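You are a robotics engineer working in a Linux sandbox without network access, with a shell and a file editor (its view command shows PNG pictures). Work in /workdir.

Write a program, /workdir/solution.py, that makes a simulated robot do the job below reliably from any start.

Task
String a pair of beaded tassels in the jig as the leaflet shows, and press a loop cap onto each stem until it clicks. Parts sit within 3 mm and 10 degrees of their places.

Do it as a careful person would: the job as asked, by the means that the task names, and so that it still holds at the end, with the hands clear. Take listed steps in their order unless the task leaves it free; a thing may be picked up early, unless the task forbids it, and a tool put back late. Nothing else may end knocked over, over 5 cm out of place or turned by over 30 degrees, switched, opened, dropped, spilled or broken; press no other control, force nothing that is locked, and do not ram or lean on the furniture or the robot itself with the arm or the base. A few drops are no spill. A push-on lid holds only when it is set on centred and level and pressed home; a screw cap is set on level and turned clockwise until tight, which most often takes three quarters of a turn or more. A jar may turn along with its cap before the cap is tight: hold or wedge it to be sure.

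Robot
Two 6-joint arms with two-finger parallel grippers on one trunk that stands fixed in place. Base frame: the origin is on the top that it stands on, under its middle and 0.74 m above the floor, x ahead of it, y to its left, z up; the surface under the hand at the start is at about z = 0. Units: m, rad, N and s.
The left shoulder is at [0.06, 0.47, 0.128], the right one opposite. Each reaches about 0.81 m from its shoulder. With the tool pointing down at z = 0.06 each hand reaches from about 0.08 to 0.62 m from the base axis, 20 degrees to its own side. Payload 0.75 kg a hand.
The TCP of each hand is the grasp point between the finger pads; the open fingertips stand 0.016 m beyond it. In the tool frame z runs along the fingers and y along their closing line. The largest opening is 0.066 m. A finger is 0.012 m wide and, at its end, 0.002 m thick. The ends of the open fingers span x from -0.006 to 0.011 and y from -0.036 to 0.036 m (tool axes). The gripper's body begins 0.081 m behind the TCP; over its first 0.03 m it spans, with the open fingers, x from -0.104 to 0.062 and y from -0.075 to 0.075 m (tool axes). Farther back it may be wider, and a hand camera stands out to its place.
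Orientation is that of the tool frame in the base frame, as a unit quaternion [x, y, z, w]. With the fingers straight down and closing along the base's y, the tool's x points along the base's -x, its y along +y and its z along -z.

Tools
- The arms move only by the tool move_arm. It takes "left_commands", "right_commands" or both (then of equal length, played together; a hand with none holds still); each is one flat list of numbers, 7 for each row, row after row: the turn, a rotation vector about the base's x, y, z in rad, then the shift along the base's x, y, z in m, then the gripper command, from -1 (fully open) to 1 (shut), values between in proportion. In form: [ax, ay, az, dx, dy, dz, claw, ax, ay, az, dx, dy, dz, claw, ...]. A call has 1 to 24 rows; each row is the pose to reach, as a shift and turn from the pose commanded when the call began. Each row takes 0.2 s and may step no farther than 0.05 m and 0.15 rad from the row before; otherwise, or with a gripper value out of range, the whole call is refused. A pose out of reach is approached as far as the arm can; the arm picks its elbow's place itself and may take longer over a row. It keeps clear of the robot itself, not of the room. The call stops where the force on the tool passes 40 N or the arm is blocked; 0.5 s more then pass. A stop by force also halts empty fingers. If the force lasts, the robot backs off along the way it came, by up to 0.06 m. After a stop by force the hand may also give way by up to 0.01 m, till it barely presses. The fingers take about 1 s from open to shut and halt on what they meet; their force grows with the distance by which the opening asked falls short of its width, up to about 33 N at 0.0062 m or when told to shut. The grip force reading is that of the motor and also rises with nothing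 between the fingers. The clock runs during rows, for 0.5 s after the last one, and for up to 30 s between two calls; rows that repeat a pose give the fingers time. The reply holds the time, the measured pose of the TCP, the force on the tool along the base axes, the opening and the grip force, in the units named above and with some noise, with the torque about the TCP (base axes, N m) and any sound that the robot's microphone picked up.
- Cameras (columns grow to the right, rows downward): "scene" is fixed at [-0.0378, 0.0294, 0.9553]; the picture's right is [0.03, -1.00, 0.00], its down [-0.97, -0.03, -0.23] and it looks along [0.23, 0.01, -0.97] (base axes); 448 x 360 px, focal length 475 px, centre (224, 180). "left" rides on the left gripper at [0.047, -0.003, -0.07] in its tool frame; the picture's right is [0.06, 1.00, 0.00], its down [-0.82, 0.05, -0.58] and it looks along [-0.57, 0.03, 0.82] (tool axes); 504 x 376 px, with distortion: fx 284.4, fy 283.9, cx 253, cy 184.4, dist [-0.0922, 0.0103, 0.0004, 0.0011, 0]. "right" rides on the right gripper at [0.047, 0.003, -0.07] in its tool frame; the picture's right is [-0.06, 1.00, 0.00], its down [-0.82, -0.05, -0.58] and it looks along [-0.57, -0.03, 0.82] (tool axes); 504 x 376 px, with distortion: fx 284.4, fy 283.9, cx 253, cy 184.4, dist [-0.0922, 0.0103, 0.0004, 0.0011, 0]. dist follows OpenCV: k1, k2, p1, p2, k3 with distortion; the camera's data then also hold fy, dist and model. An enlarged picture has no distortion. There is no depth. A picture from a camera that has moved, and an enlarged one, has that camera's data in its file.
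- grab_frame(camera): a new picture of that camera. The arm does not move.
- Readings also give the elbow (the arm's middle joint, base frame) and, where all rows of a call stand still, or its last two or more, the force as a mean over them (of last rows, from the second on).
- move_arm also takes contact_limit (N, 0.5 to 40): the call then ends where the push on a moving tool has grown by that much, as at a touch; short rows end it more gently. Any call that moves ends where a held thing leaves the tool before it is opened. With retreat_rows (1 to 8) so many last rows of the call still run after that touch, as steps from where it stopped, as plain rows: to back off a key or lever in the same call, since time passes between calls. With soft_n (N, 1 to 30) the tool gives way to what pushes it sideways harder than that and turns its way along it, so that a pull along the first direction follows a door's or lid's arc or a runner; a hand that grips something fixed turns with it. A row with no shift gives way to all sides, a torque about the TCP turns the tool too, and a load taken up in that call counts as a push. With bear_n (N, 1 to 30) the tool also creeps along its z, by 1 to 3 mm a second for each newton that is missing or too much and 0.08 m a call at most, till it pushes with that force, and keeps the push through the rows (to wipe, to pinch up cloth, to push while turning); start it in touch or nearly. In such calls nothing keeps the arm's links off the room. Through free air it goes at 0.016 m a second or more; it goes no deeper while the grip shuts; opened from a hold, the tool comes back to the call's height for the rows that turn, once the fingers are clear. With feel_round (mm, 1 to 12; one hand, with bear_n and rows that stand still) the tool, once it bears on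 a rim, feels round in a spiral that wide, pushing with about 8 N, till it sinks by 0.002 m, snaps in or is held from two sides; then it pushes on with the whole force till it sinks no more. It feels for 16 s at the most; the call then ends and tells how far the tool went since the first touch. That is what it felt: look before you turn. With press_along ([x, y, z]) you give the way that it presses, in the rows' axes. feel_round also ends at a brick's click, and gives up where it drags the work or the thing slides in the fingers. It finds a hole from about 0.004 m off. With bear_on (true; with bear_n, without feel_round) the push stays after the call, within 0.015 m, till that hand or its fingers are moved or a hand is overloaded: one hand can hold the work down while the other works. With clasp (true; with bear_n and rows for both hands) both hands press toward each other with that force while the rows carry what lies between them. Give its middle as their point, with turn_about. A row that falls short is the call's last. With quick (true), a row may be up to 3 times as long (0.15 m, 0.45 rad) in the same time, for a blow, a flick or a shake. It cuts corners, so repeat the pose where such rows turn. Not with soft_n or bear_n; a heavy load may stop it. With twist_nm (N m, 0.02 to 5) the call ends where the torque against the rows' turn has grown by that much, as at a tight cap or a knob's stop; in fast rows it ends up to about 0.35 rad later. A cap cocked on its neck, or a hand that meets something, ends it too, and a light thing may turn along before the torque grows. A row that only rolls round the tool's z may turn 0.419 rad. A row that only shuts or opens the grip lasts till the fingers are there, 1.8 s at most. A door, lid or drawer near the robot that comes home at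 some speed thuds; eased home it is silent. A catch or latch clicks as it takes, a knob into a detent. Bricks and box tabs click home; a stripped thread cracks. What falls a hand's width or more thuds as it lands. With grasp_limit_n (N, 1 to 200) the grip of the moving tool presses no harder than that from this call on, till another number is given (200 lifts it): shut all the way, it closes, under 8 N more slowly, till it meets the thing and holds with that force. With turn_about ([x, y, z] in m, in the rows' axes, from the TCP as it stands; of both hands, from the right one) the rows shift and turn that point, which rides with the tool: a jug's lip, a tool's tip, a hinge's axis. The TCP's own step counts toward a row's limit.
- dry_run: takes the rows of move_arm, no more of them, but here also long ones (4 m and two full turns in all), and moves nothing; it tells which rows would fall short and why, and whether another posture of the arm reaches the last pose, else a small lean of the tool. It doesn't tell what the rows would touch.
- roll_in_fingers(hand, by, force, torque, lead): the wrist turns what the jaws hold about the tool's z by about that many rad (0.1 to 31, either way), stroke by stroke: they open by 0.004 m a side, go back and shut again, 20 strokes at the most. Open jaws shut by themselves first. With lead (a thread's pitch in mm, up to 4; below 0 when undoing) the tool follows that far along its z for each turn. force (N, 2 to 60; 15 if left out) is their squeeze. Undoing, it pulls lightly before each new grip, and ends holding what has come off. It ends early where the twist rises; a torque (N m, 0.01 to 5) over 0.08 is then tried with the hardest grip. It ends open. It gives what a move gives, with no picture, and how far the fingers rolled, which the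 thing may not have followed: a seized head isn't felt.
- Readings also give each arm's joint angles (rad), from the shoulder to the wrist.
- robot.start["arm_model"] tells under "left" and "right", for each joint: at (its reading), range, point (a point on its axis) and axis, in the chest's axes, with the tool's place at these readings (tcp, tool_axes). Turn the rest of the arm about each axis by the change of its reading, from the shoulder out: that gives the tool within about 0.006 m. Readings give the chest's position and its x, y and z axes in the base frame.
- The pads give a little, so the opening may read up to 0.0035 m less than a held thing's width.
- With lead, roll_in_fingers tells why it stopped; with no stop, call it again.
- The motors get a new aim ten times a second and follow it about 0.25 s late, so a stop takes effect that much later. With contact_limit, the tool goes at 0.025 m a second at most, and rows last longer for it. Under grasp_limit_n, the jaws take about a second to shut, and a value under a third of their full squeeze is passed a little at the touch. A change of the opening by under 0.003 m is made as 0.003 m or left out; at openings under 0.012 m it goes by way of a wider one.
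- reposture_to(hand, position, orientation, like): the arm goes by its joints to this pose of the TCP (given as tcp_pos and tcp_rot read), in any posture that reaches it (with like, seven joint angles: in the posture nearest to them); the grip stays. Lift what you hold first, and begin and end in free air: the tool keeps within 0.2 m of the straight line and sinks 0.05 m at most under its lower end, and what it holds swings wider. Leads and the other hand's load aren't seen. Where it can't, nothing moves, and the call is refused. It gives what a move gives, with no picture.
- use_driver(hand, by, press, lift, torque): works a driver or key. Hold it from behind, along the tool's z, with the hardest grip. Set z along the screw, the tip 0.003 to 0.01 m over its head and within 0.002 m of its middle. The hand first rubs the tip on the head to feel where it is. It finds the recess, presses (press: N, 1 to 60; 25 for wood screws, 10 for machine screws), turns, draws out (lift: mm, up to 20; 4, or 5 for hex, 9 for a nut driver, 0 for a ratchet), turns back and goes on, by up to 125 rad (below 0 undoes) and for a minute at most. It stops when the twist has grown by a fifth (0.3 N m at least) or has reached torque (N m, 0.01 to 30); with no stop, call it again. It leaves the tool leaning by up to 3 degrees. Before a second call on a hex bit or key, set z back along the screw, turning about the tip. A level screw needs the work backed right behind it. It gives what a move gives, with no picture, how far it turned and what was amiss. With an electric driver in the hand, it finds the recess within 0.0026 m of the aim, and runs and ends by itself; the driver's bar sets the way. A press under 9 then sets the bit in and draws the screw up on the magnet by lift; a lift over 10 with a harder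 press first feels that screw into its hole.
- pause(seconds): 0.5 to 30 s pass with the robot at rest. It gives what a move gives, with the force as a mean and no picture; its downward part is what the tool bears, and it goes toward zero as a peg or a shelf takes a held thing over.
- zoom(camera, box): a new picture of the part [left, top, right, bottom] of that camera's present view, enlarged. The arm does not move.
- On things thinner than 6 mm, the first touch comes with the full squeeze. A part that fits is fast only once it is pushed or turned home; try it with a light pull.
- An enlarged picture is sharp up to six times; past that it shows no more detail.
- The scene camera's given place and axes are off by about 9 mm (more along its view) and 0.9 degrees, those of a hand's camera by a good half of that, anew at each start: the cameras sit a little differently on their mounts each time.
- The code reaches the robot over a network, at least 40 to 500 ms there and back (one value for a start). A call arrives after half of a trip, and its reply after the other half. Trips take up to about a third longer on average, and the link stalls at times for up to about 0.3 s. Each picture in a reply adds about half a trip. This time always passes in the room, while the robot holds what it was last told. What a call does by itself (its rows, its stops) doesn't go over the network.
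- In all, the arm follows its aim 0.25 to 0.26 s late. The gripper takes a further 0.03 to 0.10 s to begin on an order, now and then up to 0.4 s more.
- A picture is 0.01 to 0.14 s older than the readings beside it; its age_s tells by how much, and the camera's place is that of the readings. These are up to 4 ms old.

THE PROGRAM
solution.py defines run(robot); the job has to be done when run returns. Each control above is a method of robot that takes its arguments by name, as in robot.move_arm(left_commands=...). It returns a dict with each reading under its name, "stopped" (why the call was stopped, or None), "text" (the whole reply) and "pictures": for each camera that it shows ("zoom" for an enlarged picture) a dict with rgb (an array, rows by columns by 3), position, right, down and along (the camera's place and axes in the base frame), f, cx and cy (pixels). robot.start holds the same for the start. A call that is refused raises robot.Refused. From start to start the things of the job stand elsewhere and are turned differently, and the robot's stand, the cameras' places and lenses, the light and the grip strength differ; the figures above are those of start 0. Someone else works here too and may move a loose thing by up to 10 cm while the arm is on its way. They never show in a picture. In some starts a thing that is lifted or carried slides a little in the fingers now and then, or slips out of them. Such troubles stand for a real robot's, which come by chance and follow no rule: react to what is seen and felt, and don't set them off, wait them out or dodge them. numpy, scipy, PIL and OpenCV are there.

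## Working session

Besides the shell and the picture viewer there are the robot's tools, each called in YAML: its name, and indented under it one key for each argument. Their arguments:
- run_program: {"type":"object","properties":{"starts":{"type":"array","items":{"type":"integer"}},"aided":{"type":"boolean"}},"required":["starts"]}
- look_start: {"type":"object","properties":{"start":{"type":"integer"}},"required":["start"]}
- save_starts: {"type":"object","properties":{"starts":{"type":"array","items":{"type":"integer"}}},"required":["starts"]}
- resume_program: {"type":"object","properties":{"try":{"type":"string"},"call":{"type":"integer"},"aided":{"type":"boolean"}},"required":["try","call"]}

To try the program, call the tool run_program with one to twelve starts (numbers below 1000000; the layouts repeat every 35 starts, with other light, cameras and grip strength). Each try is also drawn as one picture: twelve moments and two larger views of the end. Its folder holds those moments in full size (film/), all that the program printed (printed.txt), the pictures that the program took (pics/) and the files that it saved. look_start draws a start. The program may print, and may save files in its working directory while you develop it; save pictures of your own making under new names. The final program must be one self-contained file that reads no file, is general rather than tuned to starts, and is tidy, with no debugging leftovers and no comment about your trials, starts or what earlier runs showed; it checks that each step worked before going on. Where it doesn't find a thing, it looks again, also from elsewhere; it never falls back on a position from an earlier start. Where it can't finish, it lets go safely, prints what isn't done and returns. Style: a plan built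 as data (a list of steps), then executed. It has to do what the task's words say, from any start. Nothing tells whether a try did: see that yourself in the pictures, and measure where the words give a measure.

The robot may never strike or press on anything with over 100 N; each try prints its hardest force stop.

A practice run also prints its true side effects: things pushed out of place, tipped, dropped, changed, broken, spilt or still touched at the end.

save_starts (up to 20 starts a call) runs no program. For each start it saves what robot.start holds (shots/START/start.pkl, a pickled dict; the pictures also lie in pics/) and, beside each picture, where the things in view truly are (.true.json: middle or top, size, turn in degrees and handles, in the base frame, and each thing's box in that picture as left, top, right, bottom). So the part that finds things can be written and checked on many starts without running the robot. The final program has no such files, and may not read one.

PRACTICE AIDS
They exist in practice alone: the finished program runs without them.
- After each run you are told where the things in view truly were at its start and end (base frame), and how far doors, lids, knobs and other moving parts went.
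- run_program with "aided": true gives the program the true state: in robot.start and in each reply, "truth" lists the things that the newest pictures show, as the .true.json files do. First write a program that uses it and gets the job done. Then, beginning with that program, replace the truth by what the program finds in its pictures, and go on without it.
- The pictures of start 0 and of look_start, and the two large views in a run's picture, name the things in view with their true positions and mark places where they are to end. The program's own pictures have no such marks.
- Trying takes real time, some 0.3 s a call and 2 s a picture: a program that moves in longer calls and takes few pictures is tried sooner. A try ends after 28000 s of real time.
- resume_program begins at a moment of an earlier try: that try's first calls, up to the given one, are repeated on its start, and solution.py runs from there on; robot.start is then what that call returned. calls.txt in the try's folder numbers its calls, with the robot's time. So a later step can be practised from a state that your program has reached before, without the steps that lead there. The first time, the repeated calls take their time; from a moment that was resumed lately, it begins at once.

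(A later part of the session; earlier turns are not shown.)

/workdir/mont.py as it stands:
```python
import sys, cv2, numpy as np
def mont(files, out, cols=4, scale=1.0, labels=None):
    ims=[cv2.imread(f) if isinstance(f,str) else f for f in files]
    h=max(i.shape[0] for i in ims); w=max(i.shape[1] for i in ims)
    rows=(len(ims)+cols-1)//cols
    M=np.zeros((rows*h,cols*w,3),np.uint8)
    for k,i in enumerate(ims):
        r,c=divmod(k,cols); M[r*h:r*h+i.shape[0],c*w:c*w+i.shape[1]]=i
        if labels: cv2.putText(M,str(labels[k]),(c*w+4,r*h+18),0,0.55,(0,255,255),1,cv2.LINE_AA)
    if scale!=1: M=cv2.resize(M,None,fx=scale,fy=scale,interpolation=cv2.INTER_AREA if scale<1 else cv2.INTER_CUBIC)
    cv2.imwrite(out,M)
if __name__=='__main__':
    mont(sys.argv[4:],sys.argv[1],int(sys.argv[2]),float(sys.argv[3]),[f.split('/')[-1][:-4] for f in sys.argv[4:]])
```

```bash
cd /workdir; ls runs/004_start8 runs/004_start8/*; cat runs/004_start8/calls.txt; head -c 1500 runs/004_start8/printed.txt; python3 mont.py tmp/m.png 3 1.3 runs/004_start8/pics/*zoom*.png
```

```text
runs/004_start8/calls.txt
runs/004_start8/film.png
runs/004_start8/printed.txt
runs/004_start8/solution.py

runs/004_start8:
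calls.txt
film
film.png
pics
printed.txt
solution.py

runs/004_start8/film:
00_0s.png
01_0s.png
02_0s.png
03_2s.png
04_2s.png
05_2s.png
06_2s.png
07_2s.png
08_2s.png
09_3s.png
10_3s.png
11_3s.png

runs/004_start8/pics:
000_left.json
000_left.png
000_right.json
000_right.png
000_scene.json
000_scene.png
001_zoom.json
001_zoom.png
003_scene.json
003_scene.png
004_zoom.json
004_zoom.png
005_zoom.json
005_zoom.png
006_zoom.json
006_zoom.png
007_zoom.json
007_zoom.png
008_zoom.json
008_zoom.png
009_zoom.json
009_zoom.png
1 0.1 s zoom
2 1.8 s move_arm
3 2.0 s grab_frame
4 2.2 s zoom
5 2.4 s zoom
6 2.6 s zoom
7 2.9 s zoom
8 3.1 s zoom
9 3.3 s zoom
['Refused', 'start']
{'stopped': None, 'clock': 0.0, 'left_tcp_pos': [0.3786, 0.3132, 0.228], 'left_tcp_rot': [0.001, 1.0, 0.003, -0.007], 'left_contact_force': [0.0, 0.1, -0.9], 'left_wrist_torque': [0.0, -0.01, 0.0], 'left_opening': 0.0659, 'left_finger_force': 0.2, 'left_joint angles': [0.457, -0.003, 0.0, 1.576, 0.002, 1.587, 0.452], 'left_elbow': [0.112, 0.4439, 0.4281], 'right_tcp_pos': [0.3497, -0.0483, 0.2268], 'right_tcp_rot': [-0.002, 1.0, -0.006, -0.004], 'right_contact_force': [-0.6, -2.2, -0.3], 'right_wrist_torque': [0.02, -0.01, -0.01], 'right_opening': 0.0659, 'right_finger_force': 0.0, 'right_joint angles': [0.969, 0.658, 0.0, 0.583, 0.0, 1.915, 0.963], 'right_elbow': [0.1911, -0.2802, 0.3291], 'chest position': [-0.0, 0.0001, 0.1281], 'chest axes': [[1.0, 0.0004, 0.0], [-0.0004, 1.0, 0.0], [0.0, 0.0, 1.0]], 'truth': [{'name': 'tassel jig', 'centre': [0.215, 0.082, 0.021], 'size': [0.17, 0.07, 0.042], 'yaw': -169.0, 'tilt': 0, 'foot_top_z': [0.0, 0.042]}, {'name': 'pink tassel', 'centre': [0.309, 0.311, 0.09], 'size': [0.026, 0.026, 0.164], 'yaw': 90.0, 'tilt': 0, 'foot_top_z': [0.008, 0.172]}, {'name': 'brass bell cap',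 'centre': [0.253, 0.311, 0.016], 'size': [0.025, 0.025, 0.016], 'yaw': 90.0, 'tilt': 0, 'foot_top_z': [0.008, 0.024]}, {'name': 'pink silk ball', 'centre': [0.309, 0.255, 0.02], 'size': [0.026, 0.026, 0.023], 'yaw': 90.0, 'tilt': 0, 'foot_top_z': [0.008, 0.031]}, {'name': 'stone spacer', 'centre': [0.219, 0.271, 0.013], 'size': [0.018, 0.018,
```

View /workdir/tmp/m.png

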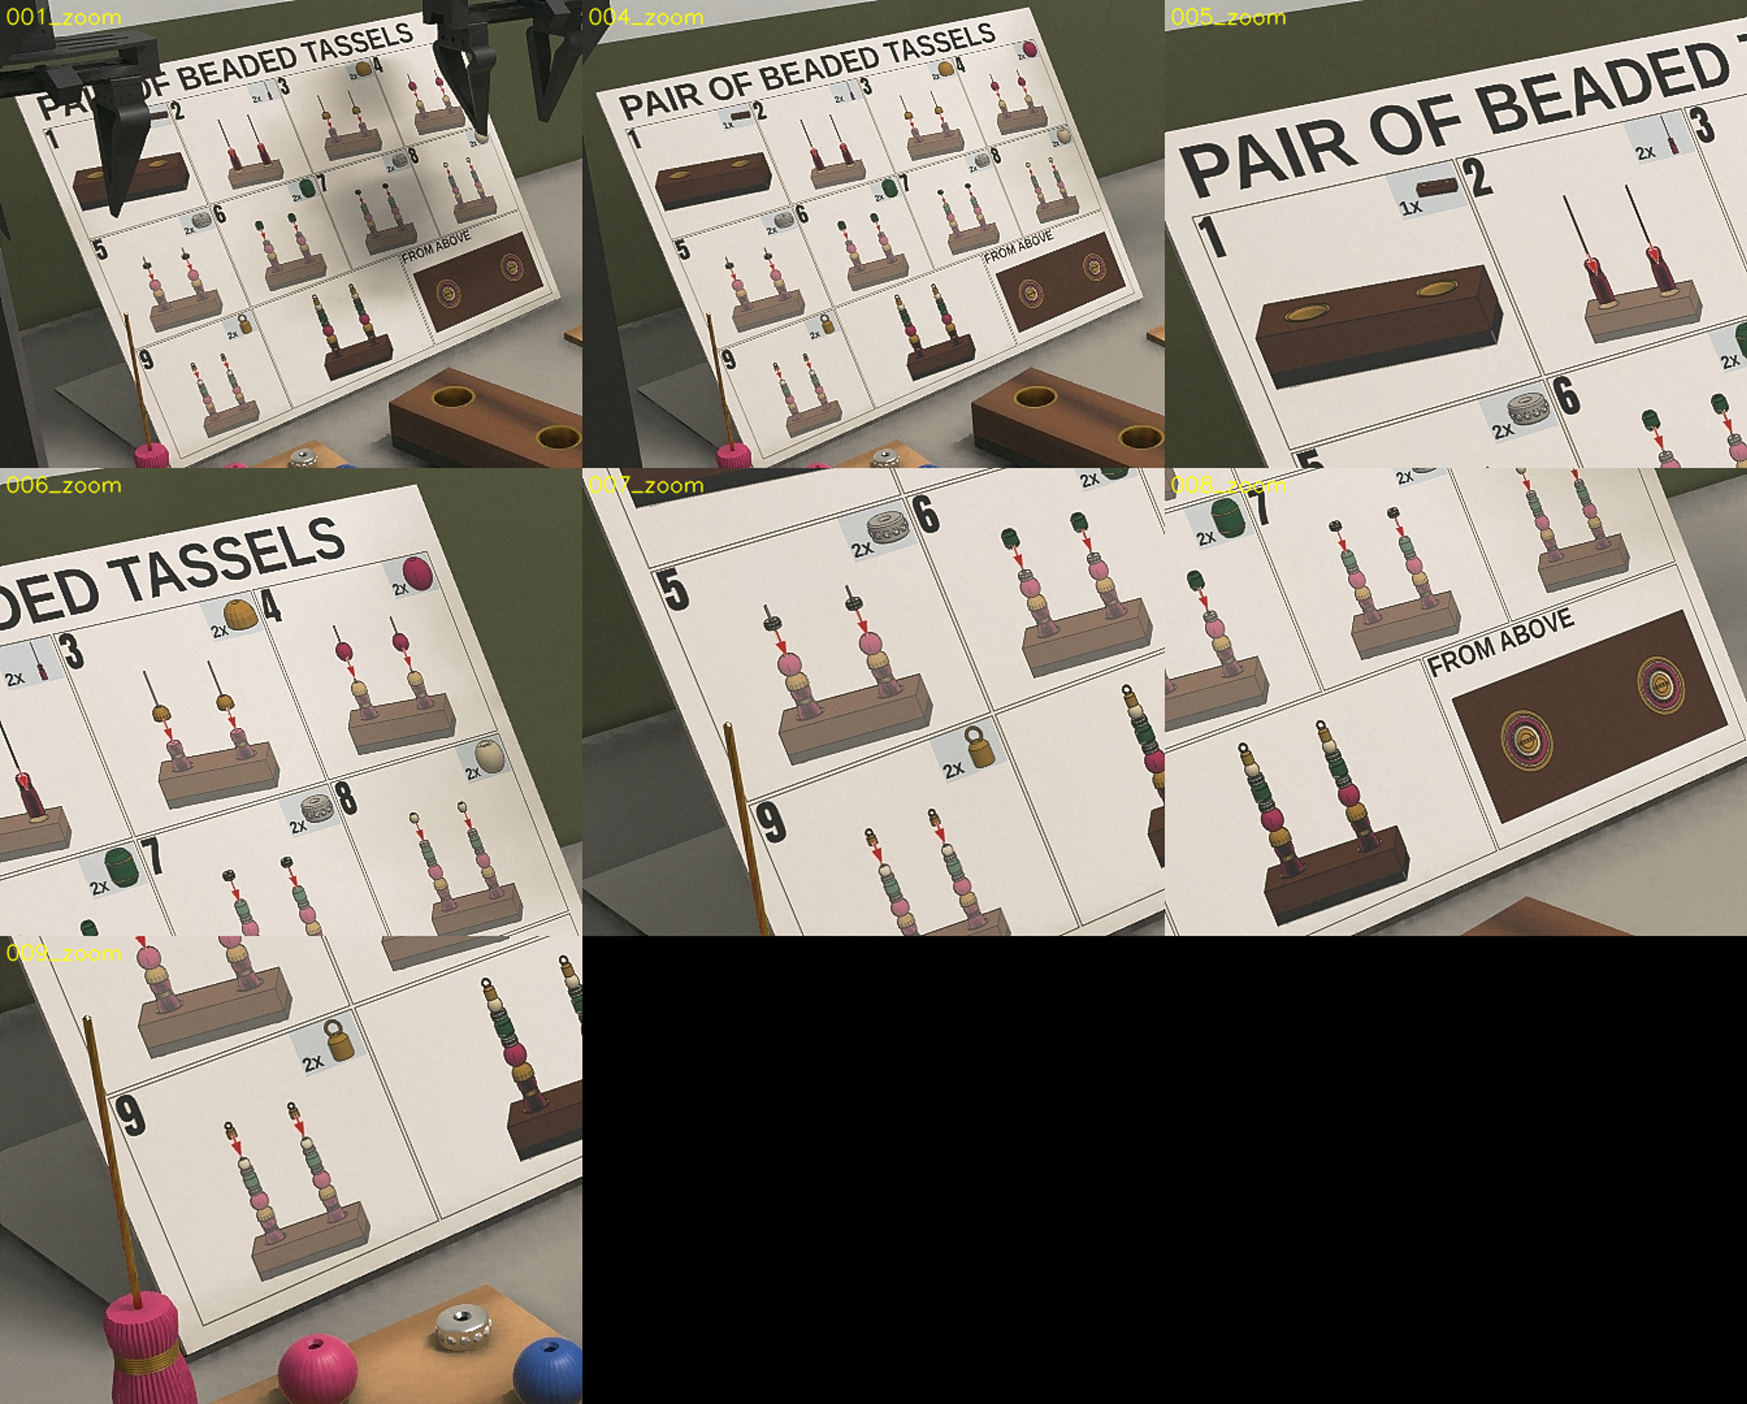

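```bash
cd /workdir; cat > tab.py <<'E'
import json,glob,collections,numpy as np
allp=collections.defaultdict(list)
L={}
for i in range(35):
    seen={}
    for c in ('scene','left','right'):
        for x in json.load(open(f'shots/{i}/pics/000_{c}.true.json'))['things']:
            seen[(x['name'],tuple(x['centre']))]=x
    L[i]=list(seen.values())
    for x in L[i]: allp[x['name']].append((i,x))
if __name__=='__main__':
  for n,v in allp.items():
    c=np.array([x['centre'] for i,x in v])
    print(n,len(v),v[0][1]['size'],'x',c[:,0].min(),c[:,0].max(),'y',c[:,1].min(),c[:,1].max(), 'absy min',abs(c[:,1]).min())
    print('   ',sorted(collections.Counter((x['tilt'],x['centre'][2]) for i,x in v).items()))
  print([(i,len(L[i])) for i in L])
  for i in L:
    j=[x for x in L[i] if x['name']=='tassel jig'][0]
    print(i,j['centre'][:2],j['yaw'],[(x['centre'][:2],x['tilt']) for x in L[i] if x['name']=='pink tassel'])
E
python3 tab.py
```

```text
tassel jig 35 [0.17, 0.07, 0.042] x 0.185 0.326 y -0.101 0.149 absy min 0.002
    [((0, 0.021), 35)]
pink tassel 70 [0.026, 0.026, 0.164] x 0.307 0.362 y -0.331 0.361 absy min 0.168
    [((0, 0.09), 70)]
brass bell cap 70 [0.025, 0.025, 0.016] x 0.162 0.379 y -0.367 0.387 absy min 0.098
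    [((0, 0.008), 1), ((0, 0.016), 61), ((26, 0.012), 1), ((28, 0.012), 1), ((29, 0.013), 3), ((32, 0.013), 2), ((35, 0.013), 1)]
pink silk ball 69 [0.026, 0.026, 0.023] x 0.125 0.424 y -0.313 0.318 absy min 0.032
    [((0, 0.012), 5), ((0, 0.02), 59), ((1, 0.02), 1), ((180, 0.012), 4)]
stone spacer 137 [0.018, 0.018, 0.009] x 0.081 0.395 y -0.281 0.395 absy min 0.03
    [((0, 0.005), 34), ((0, 0.013), 78), ((34, 0.008), 4), ((35, 0.008), 4), ((36, 0.008), 1), ((38, 0.009), 1), ((41, 0.009), 3), ((43, 0.009), 2), ((44, 0.009), 2), ((47, 0.009), 4), ((90, 0.009), 4)]
green drum bead 69 [0.02, 0.02, 0.022] x 0.143 0.424 y -0.324 0.387 absy min 0.044
    [((0, 0.011), 5), ((0, 0.019), 48), ((1, 0.02), 1), ((90, 0.01), 11), ((180, 0.011), 4)]
pearl bead 63 [0.017, 0.017, 0.014] x 0.041 0.406 y -0.353 0.353 absy min 0.102
    [((0, 0.007), 17), ((0, 0.015), 36), ((82, 0.008), 1), ((114, 0.008), 2), ((134, 0.008), 3), ((180, 0.007), 4)]
brass loop cap 43 [0.013, 0.013, 0.024] x 0.131 0.354 y -0.225 0.371 absy min 0.056
    [((0, 0.02), 6), ((63, 0.011), 1), ((67, 0.011), 1), ((70, 0.01), 1), ((74, 0.01), 1), ((90, 0.006), 2), ((90, 0.007), 10), ((90, 0.014), 1), ((90, 0.015), 18), ((123, 0.01), 1), ((125, 0.01), 1)]
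blue silk ball 2 [0.026, 0.026, 0.023] x 0.253 0.303 y 0.149 0.199 absy min 0.149
    [((0, 0.02), 2)]
red drum bead 1 [0.02, 0.02, 0.022] x 0.255 0.255 y -0.133 -0.133 absy min 0.133
    [((0, 0.019), 1)]
tassel leaflet 1 [0.42, 0.193, 0.265] x 0.485 0.485 y 0.027 0.027 absy min 0.027
    [((0, 0.133), 1)]
[(0, 16), (1, 16), (2, 16), (3, 16), (4, 16), (5, 16), (6, 16), (7, 16), (8, 16), (9, 16), (10, 16), (11, 16), (12, 16), (13, 16), (14, 16), (15, 16), (16, 16), (17, 16), (18, 16), (19, 16), (20, 16), (21, 16), (22, 16), (23, 16), (24, 16), (25, 16), (26, 16), (27, 16), (28, 16), (29, 16), (30, 16), (31, 16), (32, 16), (33, 16), (34, 16)]
0 [0.235, -0.016] -4.0 [([0.309, 0.311], 0), ([0.309, -0.231], 0)]
1 [0.235, 0.021] 56.0 [([0.309, 0.311], 0), ([0.309, -0.231], 0)]
2 [0.247, -0.012] -180.0 [([0.359, 0.261], 0), ([0.359, -0.281], 0)]
3 [0.23, -0.002] 164.0 [([0.309, 0.211], 0), ([0.309, -0.331], 0)]
4 [0.248, 0.149] 166.0 [([0.309, 0.361], 0), ([0.309, -0.181], 0)]
5 [0.21, -0.02] 176.0 [([0.309, 0.261], 0), ([0.31, -0.284], 0)]
6 [0.266, 0.025] -163.0 [([0.309, 0.311], 0), ([0.309, -0.231], 0)]
7 [0.185, 0.005] 114.0 [([0.309, 0.261], 0), ([0.309, -0.281], 0)]
8 [0.215, 0.082] -169.0 [([0.309, 0.311], 0), ([0.309, -0.231], 0)]
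9 [0.326, 0.074] -23.0 [([0.359, 0.361], 0), ([0.359, -0.168], 0)]
10 [0.275, -0.002] 175.0 [([0.309, 0.311], 0), ([0.309, -0.231], 0)]
11 [0.188, -0.025] 131.0 [([0.309, 0.261], 0), ([0.309, -0.281], 0)]
12 [0.299, 0.013] -143.0 [([0.359, 0.261], 0), ([0.359, -0.281], 0)]
13 [0.248, -0.012] 133.0 [([0.359, 0.261], 0), ([0.359, -0.281], 0)]
14 [0.253, -0.076] -86.0 [([0.359, 0.211], 0), ([0.359, -0.331], 0)]
15 [0.249, 0.102] 38.0 [([0.359, 0.361], 0), ([0.36, -0.183], 0)]
16 [0.321, -0.06] 179.0 [([0.359, 0.261], 0), ([0.359, -0.281], 0)]
17 [0.206, -0.021] 33.0 [([0.309, 0.261], 0), ([0.309, -0.281], 0)]
18 [0.192, 0.069] 29.0 [([0.309, 0.361], 0), ([0.309, -0.181], 0)]
19 [0.272, 0.024] 65.0 [([0.309, 0.311], 0), ([0.309, -0.231], 0)]
20 [0.236, 0.058] 174.0 [([0.359, 0.361], 0), ([0.359, -0.181], 0)]
21 [0.186, 0.035] -146.0 [([0.309, 0.311], 0), ([0.309, -0.231], 0)]
22 [0.291, 0.064] 19.0 [([0.359, 0.361], 0), ([0.359, -0.181], 0)]
23 [0.248, 0.037] 146.0 [([0.309, 0.311], 0), ([0.309, -0.231], 0)]
24 [0.198, -0.009] 156.0 [([0.309, 0.311], 0), ([0.309, -0.231], 0)]
25 [0.258, -0.007] 50.0 [([0.309, 0.261], 0), ([0.309, -0.281], 0)]
26 [0.25, 0.014] -36.0 [([0.309, 0.261], 0), ([0.309, -0.281], 0)]
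27 [0.206, 0.099] -1.0 [([0.309, 0.311], 0), ([0.308, -0.225], 0)]
28 [0.295, -0.037] 169.0 [([0.359, 0.261], 0), ([0.362, -0.284], 0)]
29 [0.295, -0.101] 6.0 [([0.359, 0.211], 0), ([0.359, -0.331], 0)]
30 [0.233, 0.04] -90.0 [([0.309, 0.311], 0), ([0.307, -0.247], 0)]
31 [0.191, 0.058] 60.0 [([0.309, 0.311], 0), ([0.309, -0.231], 0)]
32 [0.265, 0.114] 19.0 [([0.359, 0.361], 0), ([0.359, -0.181], 0)]
33 [0.238, -0.029] -171.0 [([0.359, 0.261], 0), ([0.359, -0.281], 0)]
34 [0.241, 0.145] -158.0 [([0.309, 0.361], 0), ([0.309, -0.181], 0)]
```

```bash
cd /workdir; cat > plot_lay.py <<'E'
from tab import L
import cv2,numpy as np
from mont import mont
col={'tassel jig':(30,60,120),'pink tassel':(255,0,255),'brass bell cap':(0,170,220),'pink silk ball':(150,80,255),'stone spacer':(130,130,130),'green drum bead':(0,150,0),'pearl bead':(220,220,180),'brass loop cap':(0,0,0),'blue silk ball':(255,0,0)}
ims=[]
S=420
for i in range(35):
    im=np.full((220,400,3),255,np.uint8)
    P=lambda x,y:(int(200-y*S),int(210-x*S))
    cv2.circle(im,P(0.06,0.47),10,(0,0,0),1);cv2.circle(im,P(0.06,-0.47),10,(0,0,0),1);cv2.circle(im,P(0,0),3,(0,0,0),1)
    for t in L[i]:
        x,y,z=t['centre']
        if t['name']=='tassel jig':
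            a=np.radians(t['yaw']);u=np.array([np.cos(a),np.sin(a)]);v=np.array([-u[1],u[0]])
            pts=np.array([P(*(np.array([x,y])+s*0.085*u+q*0.035*v)) for s,q in((1,1),(1,-1),(-1,-1),(-1,1))])
            cv2.fillPoly(im,[pts],col[t['name']])
        else:
            cv2.circle(im,P(x,y),int(t['size'][0]/2*S+1),col.get(t['name'],(0,0,255)),-1)
            if t['tilt'] not in(0,180): cv2.circle(im,P(x,y),int(t['size'][0]/2*S+4),(0,0,255),1)
    cv2.rectangle(im,(0,0),(399,219),(0,0,0),1);cv2.putText(im,str(i),(4,16),0,0.5,(0,0,0))
    ims.append(im)
mont(ims,'tmp/m.png',5)
E
python3 plot_lay.py
```

```text
(no output)
```

View /workdir/tmp/m.png

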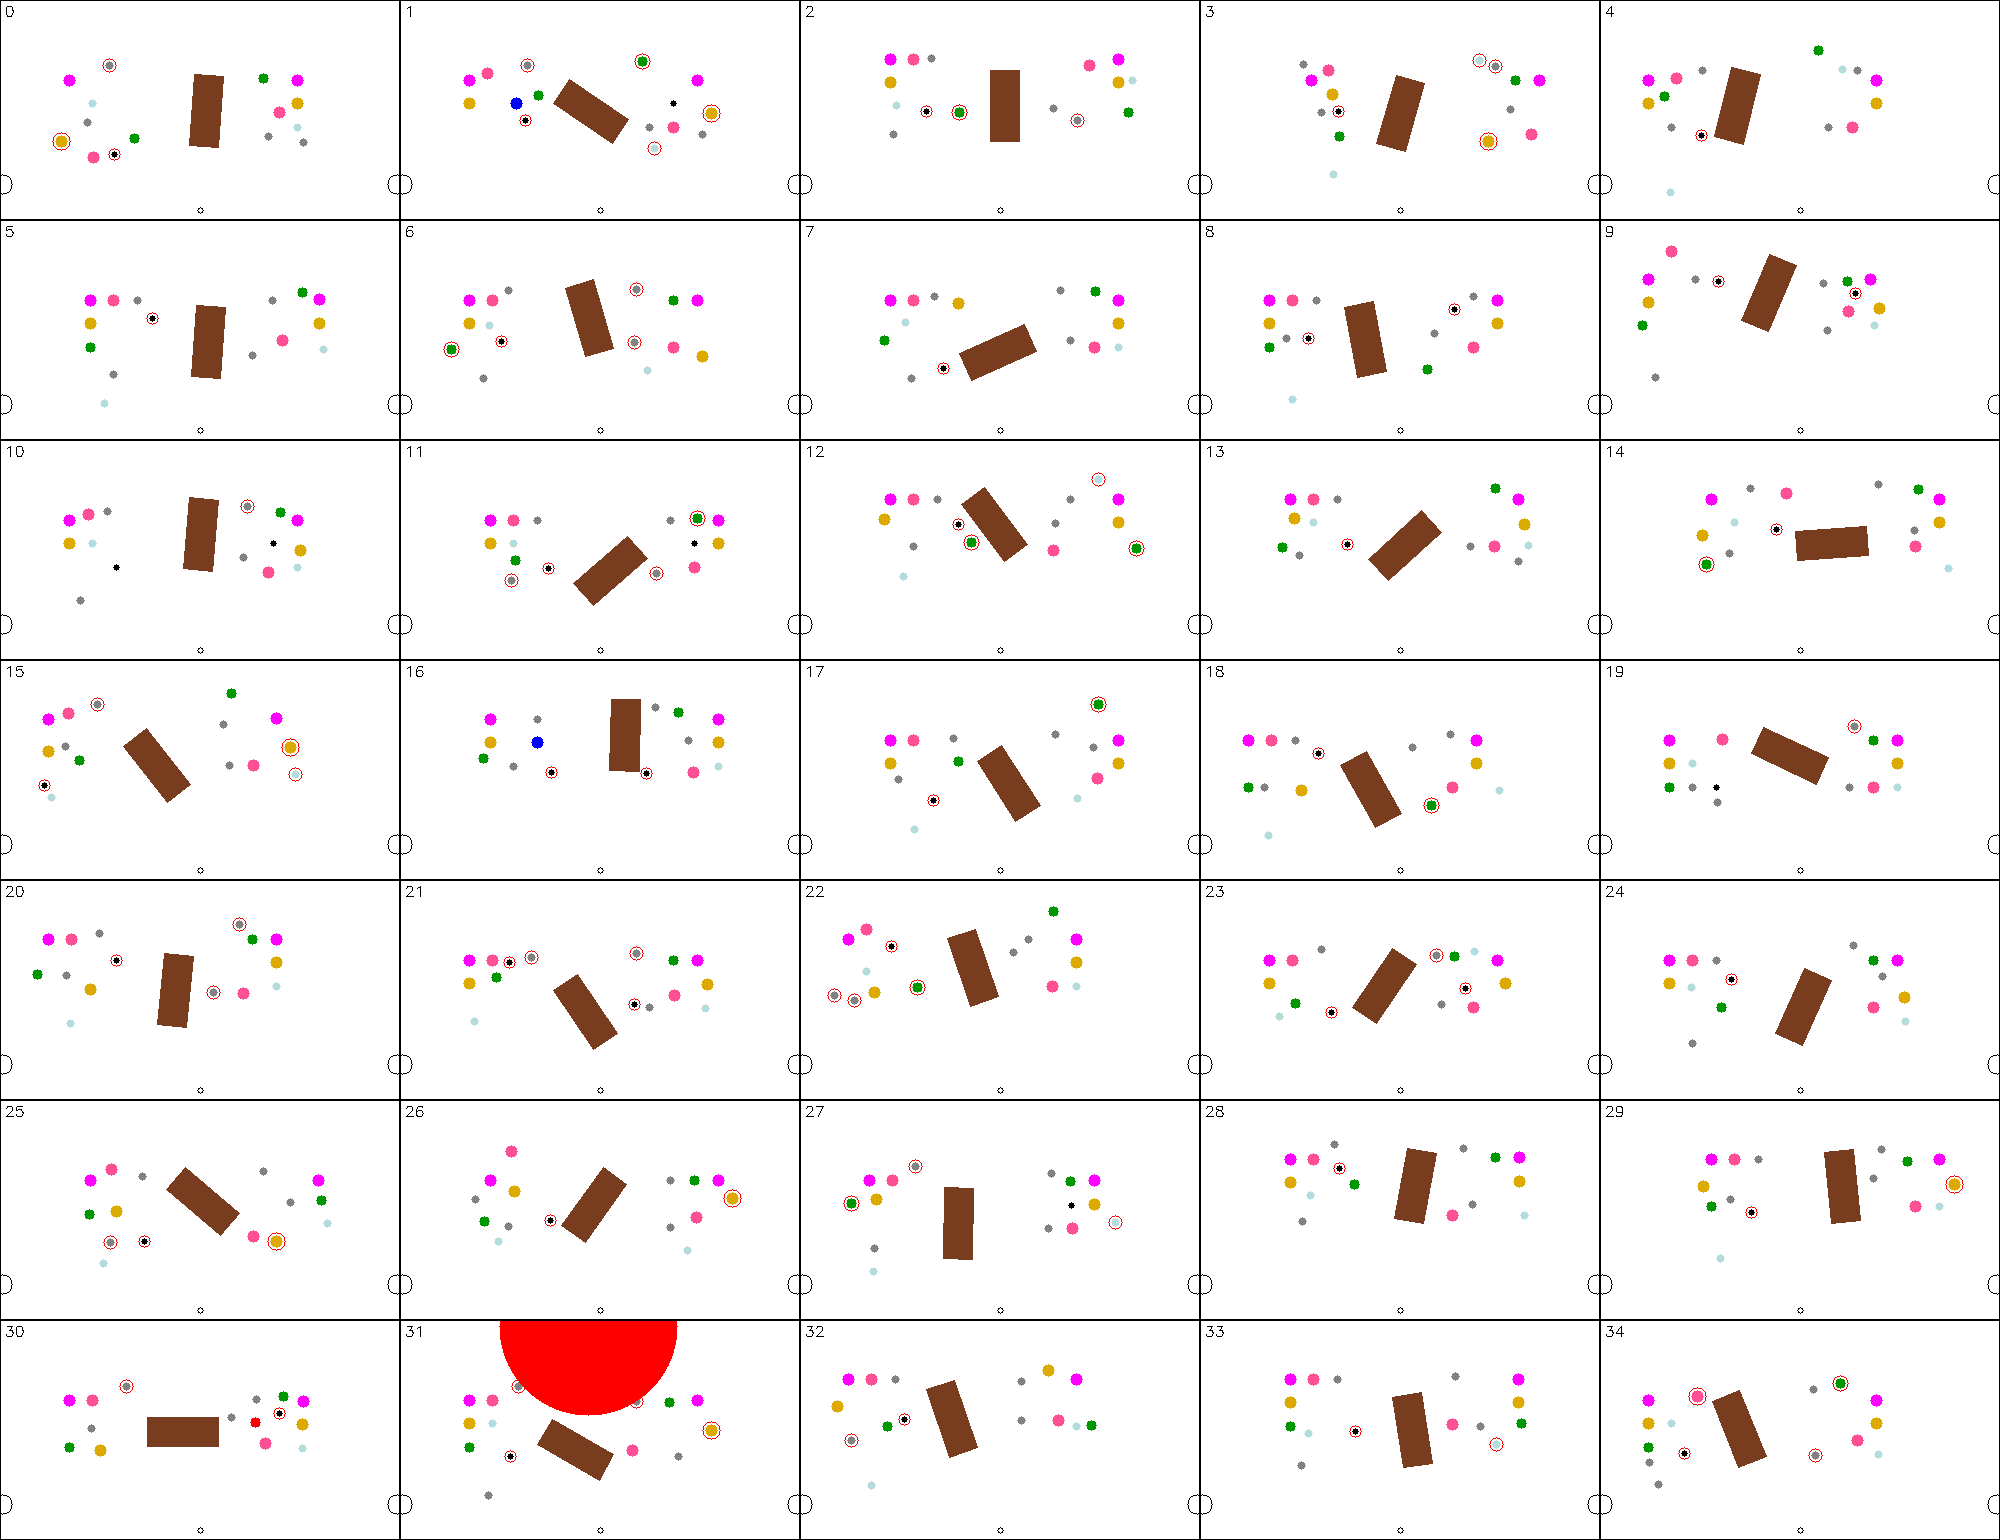

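```bash
cd /workdir; cat > solution.py <<'E'
import numpy as np, pickle, os, time, sys
from scipy.spatial.transform import Rotation as Rot
LOG=[]
class Arm:
    def __init__(s,robot,hand):
        s.r=robot; s.h=hand; s.last=robot.start
        s.cp=np.array(robot.start[hand+'_tcp_pos']); s.cR=Rot.from_quat(robot.start[hand+'_tcp_rot']); s.g=-1
    def move(s,p,R=None,g=None,hold=0,step=0.04,**kw):
        R=s.cR if R is None else R; g=s.g if g is None else g
        d=np.array(p)-s.cp; w=(R*s.cR.inv()).as_rotvec()
        n=max(1,int(np.ceil(max(np.linalg.norm(d)/step,np.linalg.norm(w)/0.14))))
        rows=[[*(w*k/n),*(d*k/n),g] for k in range(1,n+1)]; rows+=[rows[-1]]*hold
        t=time.time()
        r=s.r.move_arm(**{s.h+'_commands':[float(v) for row in rows for v in row]},**kw)
        s.cp=np.array(p,float); s.cR=R; s.g=g; s.last=r
        e=np.array(r[s.h+'_tcp_pos'])-s.cp; a=(Rot.from_quat(r[s.h+'_tcp_rot'])*R.inv()).as_rotvec()
        print(s.h,'t',r['clock'],'cmd',s.cp.round(4),'err mm',(e*1e3).round(1),'deg',np.degrees(a).round(1),'F',r[s.h+'_contact_force'],r[s.h+'_joint angles'],r['stopped'],'real %.2f'%(time.time()-t))
        LOG.append(('move',s.h,s.cp.copy(),R.as_quat(),{k:v for k,v in r.items() if k not in('pictures','truth')}))
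        return r
def down(yaw=0,pitch=0):
    return Rot.from_euler('z',yaw,degrees=True)*Rot.from_euler('y',pitch,degrees=True)*Rot.from_quat([0,1,0,0])
def run(robot):
    print(os.getcwd(),os.listdir('.'),os.path.exists('/workdir/tab.py'),sys.version)
    L=Arm(robot,'left'); R=Arm(robot,'right')
    def pic(h,box=None):
        t=time.time()
        r=robot.grab_frame(camera=h) if box is None else robot.zoom(camera=h,box=box)
        print('pic real %.2f'%(time.time()-t), r.keys() if len(LOG)<3 else '')
        LOG.append(('pic',h,box,r)); return r
    R.move([0.25,-0.3,0.25],down())
    L.move([0.2,0.23,0.2],down(0,-34)); pic('left')
    L.move([0.2,0.23,0.12],down(0,-20)); pic('left')
    L.move([0.17,0.157,0.04],down(0,0)); pic('left'); pic('left',[170,120,338,246])
    L.move([0.131,0.203,0.04],down(0,0)); pic('left'); pic('left',[170,120,338,246])
    L.move([0.163,0.329,0.04],down(0,0)); pic('left'); pic('left',[170,120,338,246])
    L.move([0.163,0.26,0.1],down(0,0),g=1,hold=5); pic('left'); pic('left',[170,120,338,246])
    p=np.array([0.24,0.03,0.2])
    L.move(p,down(-60,0),g=0)
    for k in range(3): L.move(p)
    for ax in range(3):
        for d in (0.0005,0.001,0.0015,0.002,0.003,0.004,0.003,0.002,0.001,0,-0.001,-0.002,-0.004,0):
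            q=p.copy(); q[ax]+=d; L.move(q)
    pickle.dump(LOG,open('log.pkl','wb'))
E
```

```text
(no output)
```

run_program:
  starts: [0]

```text
start 0: the program ran to its end; ended at 62 s after 63 calls; force stops 0; side effects: none; picture: runs/005_start0/film.png
truly, at the start (base frame, m): tassel jig middle [0.235, -0.016, 0.021], turned -4.0 degrees; pink tassel middle [0.309, 0.311, 0.09], turned 90.0 degrees; brass bell cap middle [0.163, 0.329, 0.013], turned 24.0 degrees; pink silk ball middle [0.125, 0.253, 0.012], turned -116.0 degrees; stone spacer middle [0.209, 0.268, 0.013], turned -146.0 degrees; green drum bead middle [0.17, 0.157, 0.011], turned 159.0 degrees; stone spacer middle [0.343, 0.215, 0.008], turned -29.0 degrees; pearl bead middle [0.253, 0.255, 0.015], turned 90.0 degrees; pink tassel middle [0.309, -0.231, 0.09], turned 90.0 degrees; brass bell cap middle [0.253, -0.231, 0.016], turned 90.0 degrees; pink silk ball middle [0.231, -0.189, 0.02], turned 3.0 degrees; stone spacer middle [0.175, -0.163, 0.013], turned -82.0 degrees; green drum bead middle [0.313, -0.151, 0.019], turned 27.0 degrees; stone spacer middle [0.161, -0.247, 0.005], turned 127.0 degrees; pearl bead middle [0.197, -0.231, 0.015], turned 90.0 degrees; brass loop cap middle [0.131, 0.203, 0.007], turned 16.0 degrees
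truly, at the end (base frame, m): tassel jig middle [0.235, -0.016, 0.021], turned -4.0 degrees; brass bell cap middle [0.163, 0.329, 0.013], turned 24.0 degrees; pink silk ball middle [0.125, 0.253, 0.012], turned -116.0 degrees; stone spacer middle [0.209, 0.268, 0.013], turned -146.0 degrees; green drum bead middle [0.17, 0.157, 0.011], turned 159.0 degrees; pearl bead middle [0.253, 0.255, 0.015], turned 90.0 degrees; pink tassel middle [0.309, -0.231, 0.09], turned 90.0 degrees; brass bell cap middle [0.253, -0.231, 0.016], turned 90.0 degrees; pink silk ball middle [0.231, -0.189, 0.02], turned 3.0 degrees; stone spacer middle [0.175, -0.163, 0.013], turned -82.0 degrees; green drum bead middle [0.313, -0.151, 0.019], turned 27.0 degrees; stone spacer middle [0.161, -0.247, 0.005], turned 127.0 degrees; pearl bead middle [0.197, -0.231, 0.015], turned 90.0 degrees; brass loop cap middle [0.131, 0.203, 0.007], turned 16.0 degrees; brass loop cap middle [0.238, -0.077, 0.006], turned 44.0 degrees; red drum bead middle [0.253, -0.119, 0.019], turned 90.0 degrees
.9] deg [-0.1  0.6  0.1] F [-5.2, 14.0, -6.0] [1.178, 0.428, 0.0, 1.068, 0.01, 1.648, 0.133] None real 0.63
left t 48.1 cmd [0.24 0.03 0.2 ] err mm [ 0.4 -1.2 -2.8] deg [0.1 0.6 0.1] F [3.2, -11.0, 3.9] [1.18, 0.428, 0.0, 1.073, 0.01, 1.646, 0.134] None real 1.01
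left t 49.1 cmd [0.24   0.03   0.2005] err mm [ 0.2 -1.3 -4. ] deg [0.1 0.7 0.1] F [3.2, -8.5, 3.1] [1.178, 0.428, 0.0, 1.077, 0.01, 1.646, 0.134] None real 0.64
left t 50.1 cmd [0.24  0.03  0.201] err mm [ 0.1 -1.2 -4.5] deg [0.1 0.7 0.1] F [3.1, -7.9, 2.2] [1.178, 0.428, 0.0, 1.077, 0.01, 1.646, 0.134] None real 0.65
left t 51.0 cmd [0.24   0.03   0.2015] err mm [ 0.  -0.8 -4.9] deg [0.3 0.8 0.1] F [-0.1, 2.4, -4.5] [1.178, 0.428, 0.0, 1.077, 0.01, 1.648, 0.134] None real 0.70
left t 52.0 cmd [0.24  0.03  0.202] err mm [ 0.  -0.8 -5.3] deg [0.3 0.8 0.1] F [-0.5, -0.6, -1.9] [1.178, 0.428, 0.0, 1.077, 0.01, 1.648, 0.134] None real 0.64
left t 53.0 cmd [0.24  0.03  0.203] err mm [-0.4  0.  -6.3] deg [0.4 0.9 0.1] F [-1.8, 3.2, -4.2] [1.178, 0.428, 0.0, 1.077, 0.01, 1.651, 0.134] None real 0.63
left t 53.9 cmd [0.24  0.03  0.204] err mm [-0.6  0.5 -7.1] deg [0.6 0.7 0.1] F [-2.2, 2.9, -4.5] [1.178, 0.428, 0.0, 1.077, 0.01, 1.653, 0.134] None real 1.35
left t 54.9 cmd [0.24  0.03  0.203] err mm [-0.5  0.4 -5.9] deg [0.5 0.8 0.1] F [-2.6, 5.8, -4.7] [1.178, 0.426, 0.0, 1.075, 0.01, 1.653, 0.134] None real 0.96
left t 55.8 cmd [0.24  0.03  0.202] err mm [-0.2  0.  -4.5] deg [0.5 0.8 0.1] F [0.3, -1.8, 1.1] [1.178, 0.426, 0.0, 1.075, 0.01, 1.653, 0.134] None real 0.84
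left t 56.8 cmd [0.24  0.03  0.201] err mm [ 0.  -0.5 -3.4] deg [0.3 0.8 0.1] F [0.2, -3.6, 0.7] [1.178, 0.426, 0.0, 1.075, 0.01, 1.649, 0.134] None real 0.68
left t 57.7 cmd [0.24 0.03 0.2 ] err mm [ 0.2 -1.1 -2.6] deg [0.1 0.6 0.1] F [3.8, -10.5, 4.4] [1.178, 0.426, 0.0, 1.075, 0.01, 1.646, 0.134] None real 0.64
left t 58.7 cmd [0.24  0.03  0.199] err mm [ 0.  -0.7 -4. ] deg [0.1 0.7 0.1] F [4.8, -11.2, 3.8] [1.178, 0.426, 0.0, 1.084, 0.01, 1.641, 0.134] None real 0.69
left t 59.7 cmd [0.24  0.03  0.198] err mm [-0.1 -0.7 -3.1] deg [0.1 0.7 0.1] F [3.2, -7.6, 2.8] [1.178, 0.426, 0.0, 1.084, 0.01, 1.641, 0.134] None real 1.09
left t 60.6 cmd [0.24  0.03  0.196] err mm [ 0.1 -0.6 -2.6] deg [0.1 0.7 0.1] F [4.8, -10.6, 4.2] [1.178, 0.426, 0.0, 1.091, 0.01, 1.634, 0.134] None real 0.65
left t 61.6 cmd [0.24 0.03 0.2 ] err mm [-0.2  0.4 -6.7] deg [0.5 0.8 0.1] F [-1.5, 4.9, -5.2] [1.178, 0.426, 0.0, 1.091, 0.01, 1.639, 0.134] None real 0.81
```

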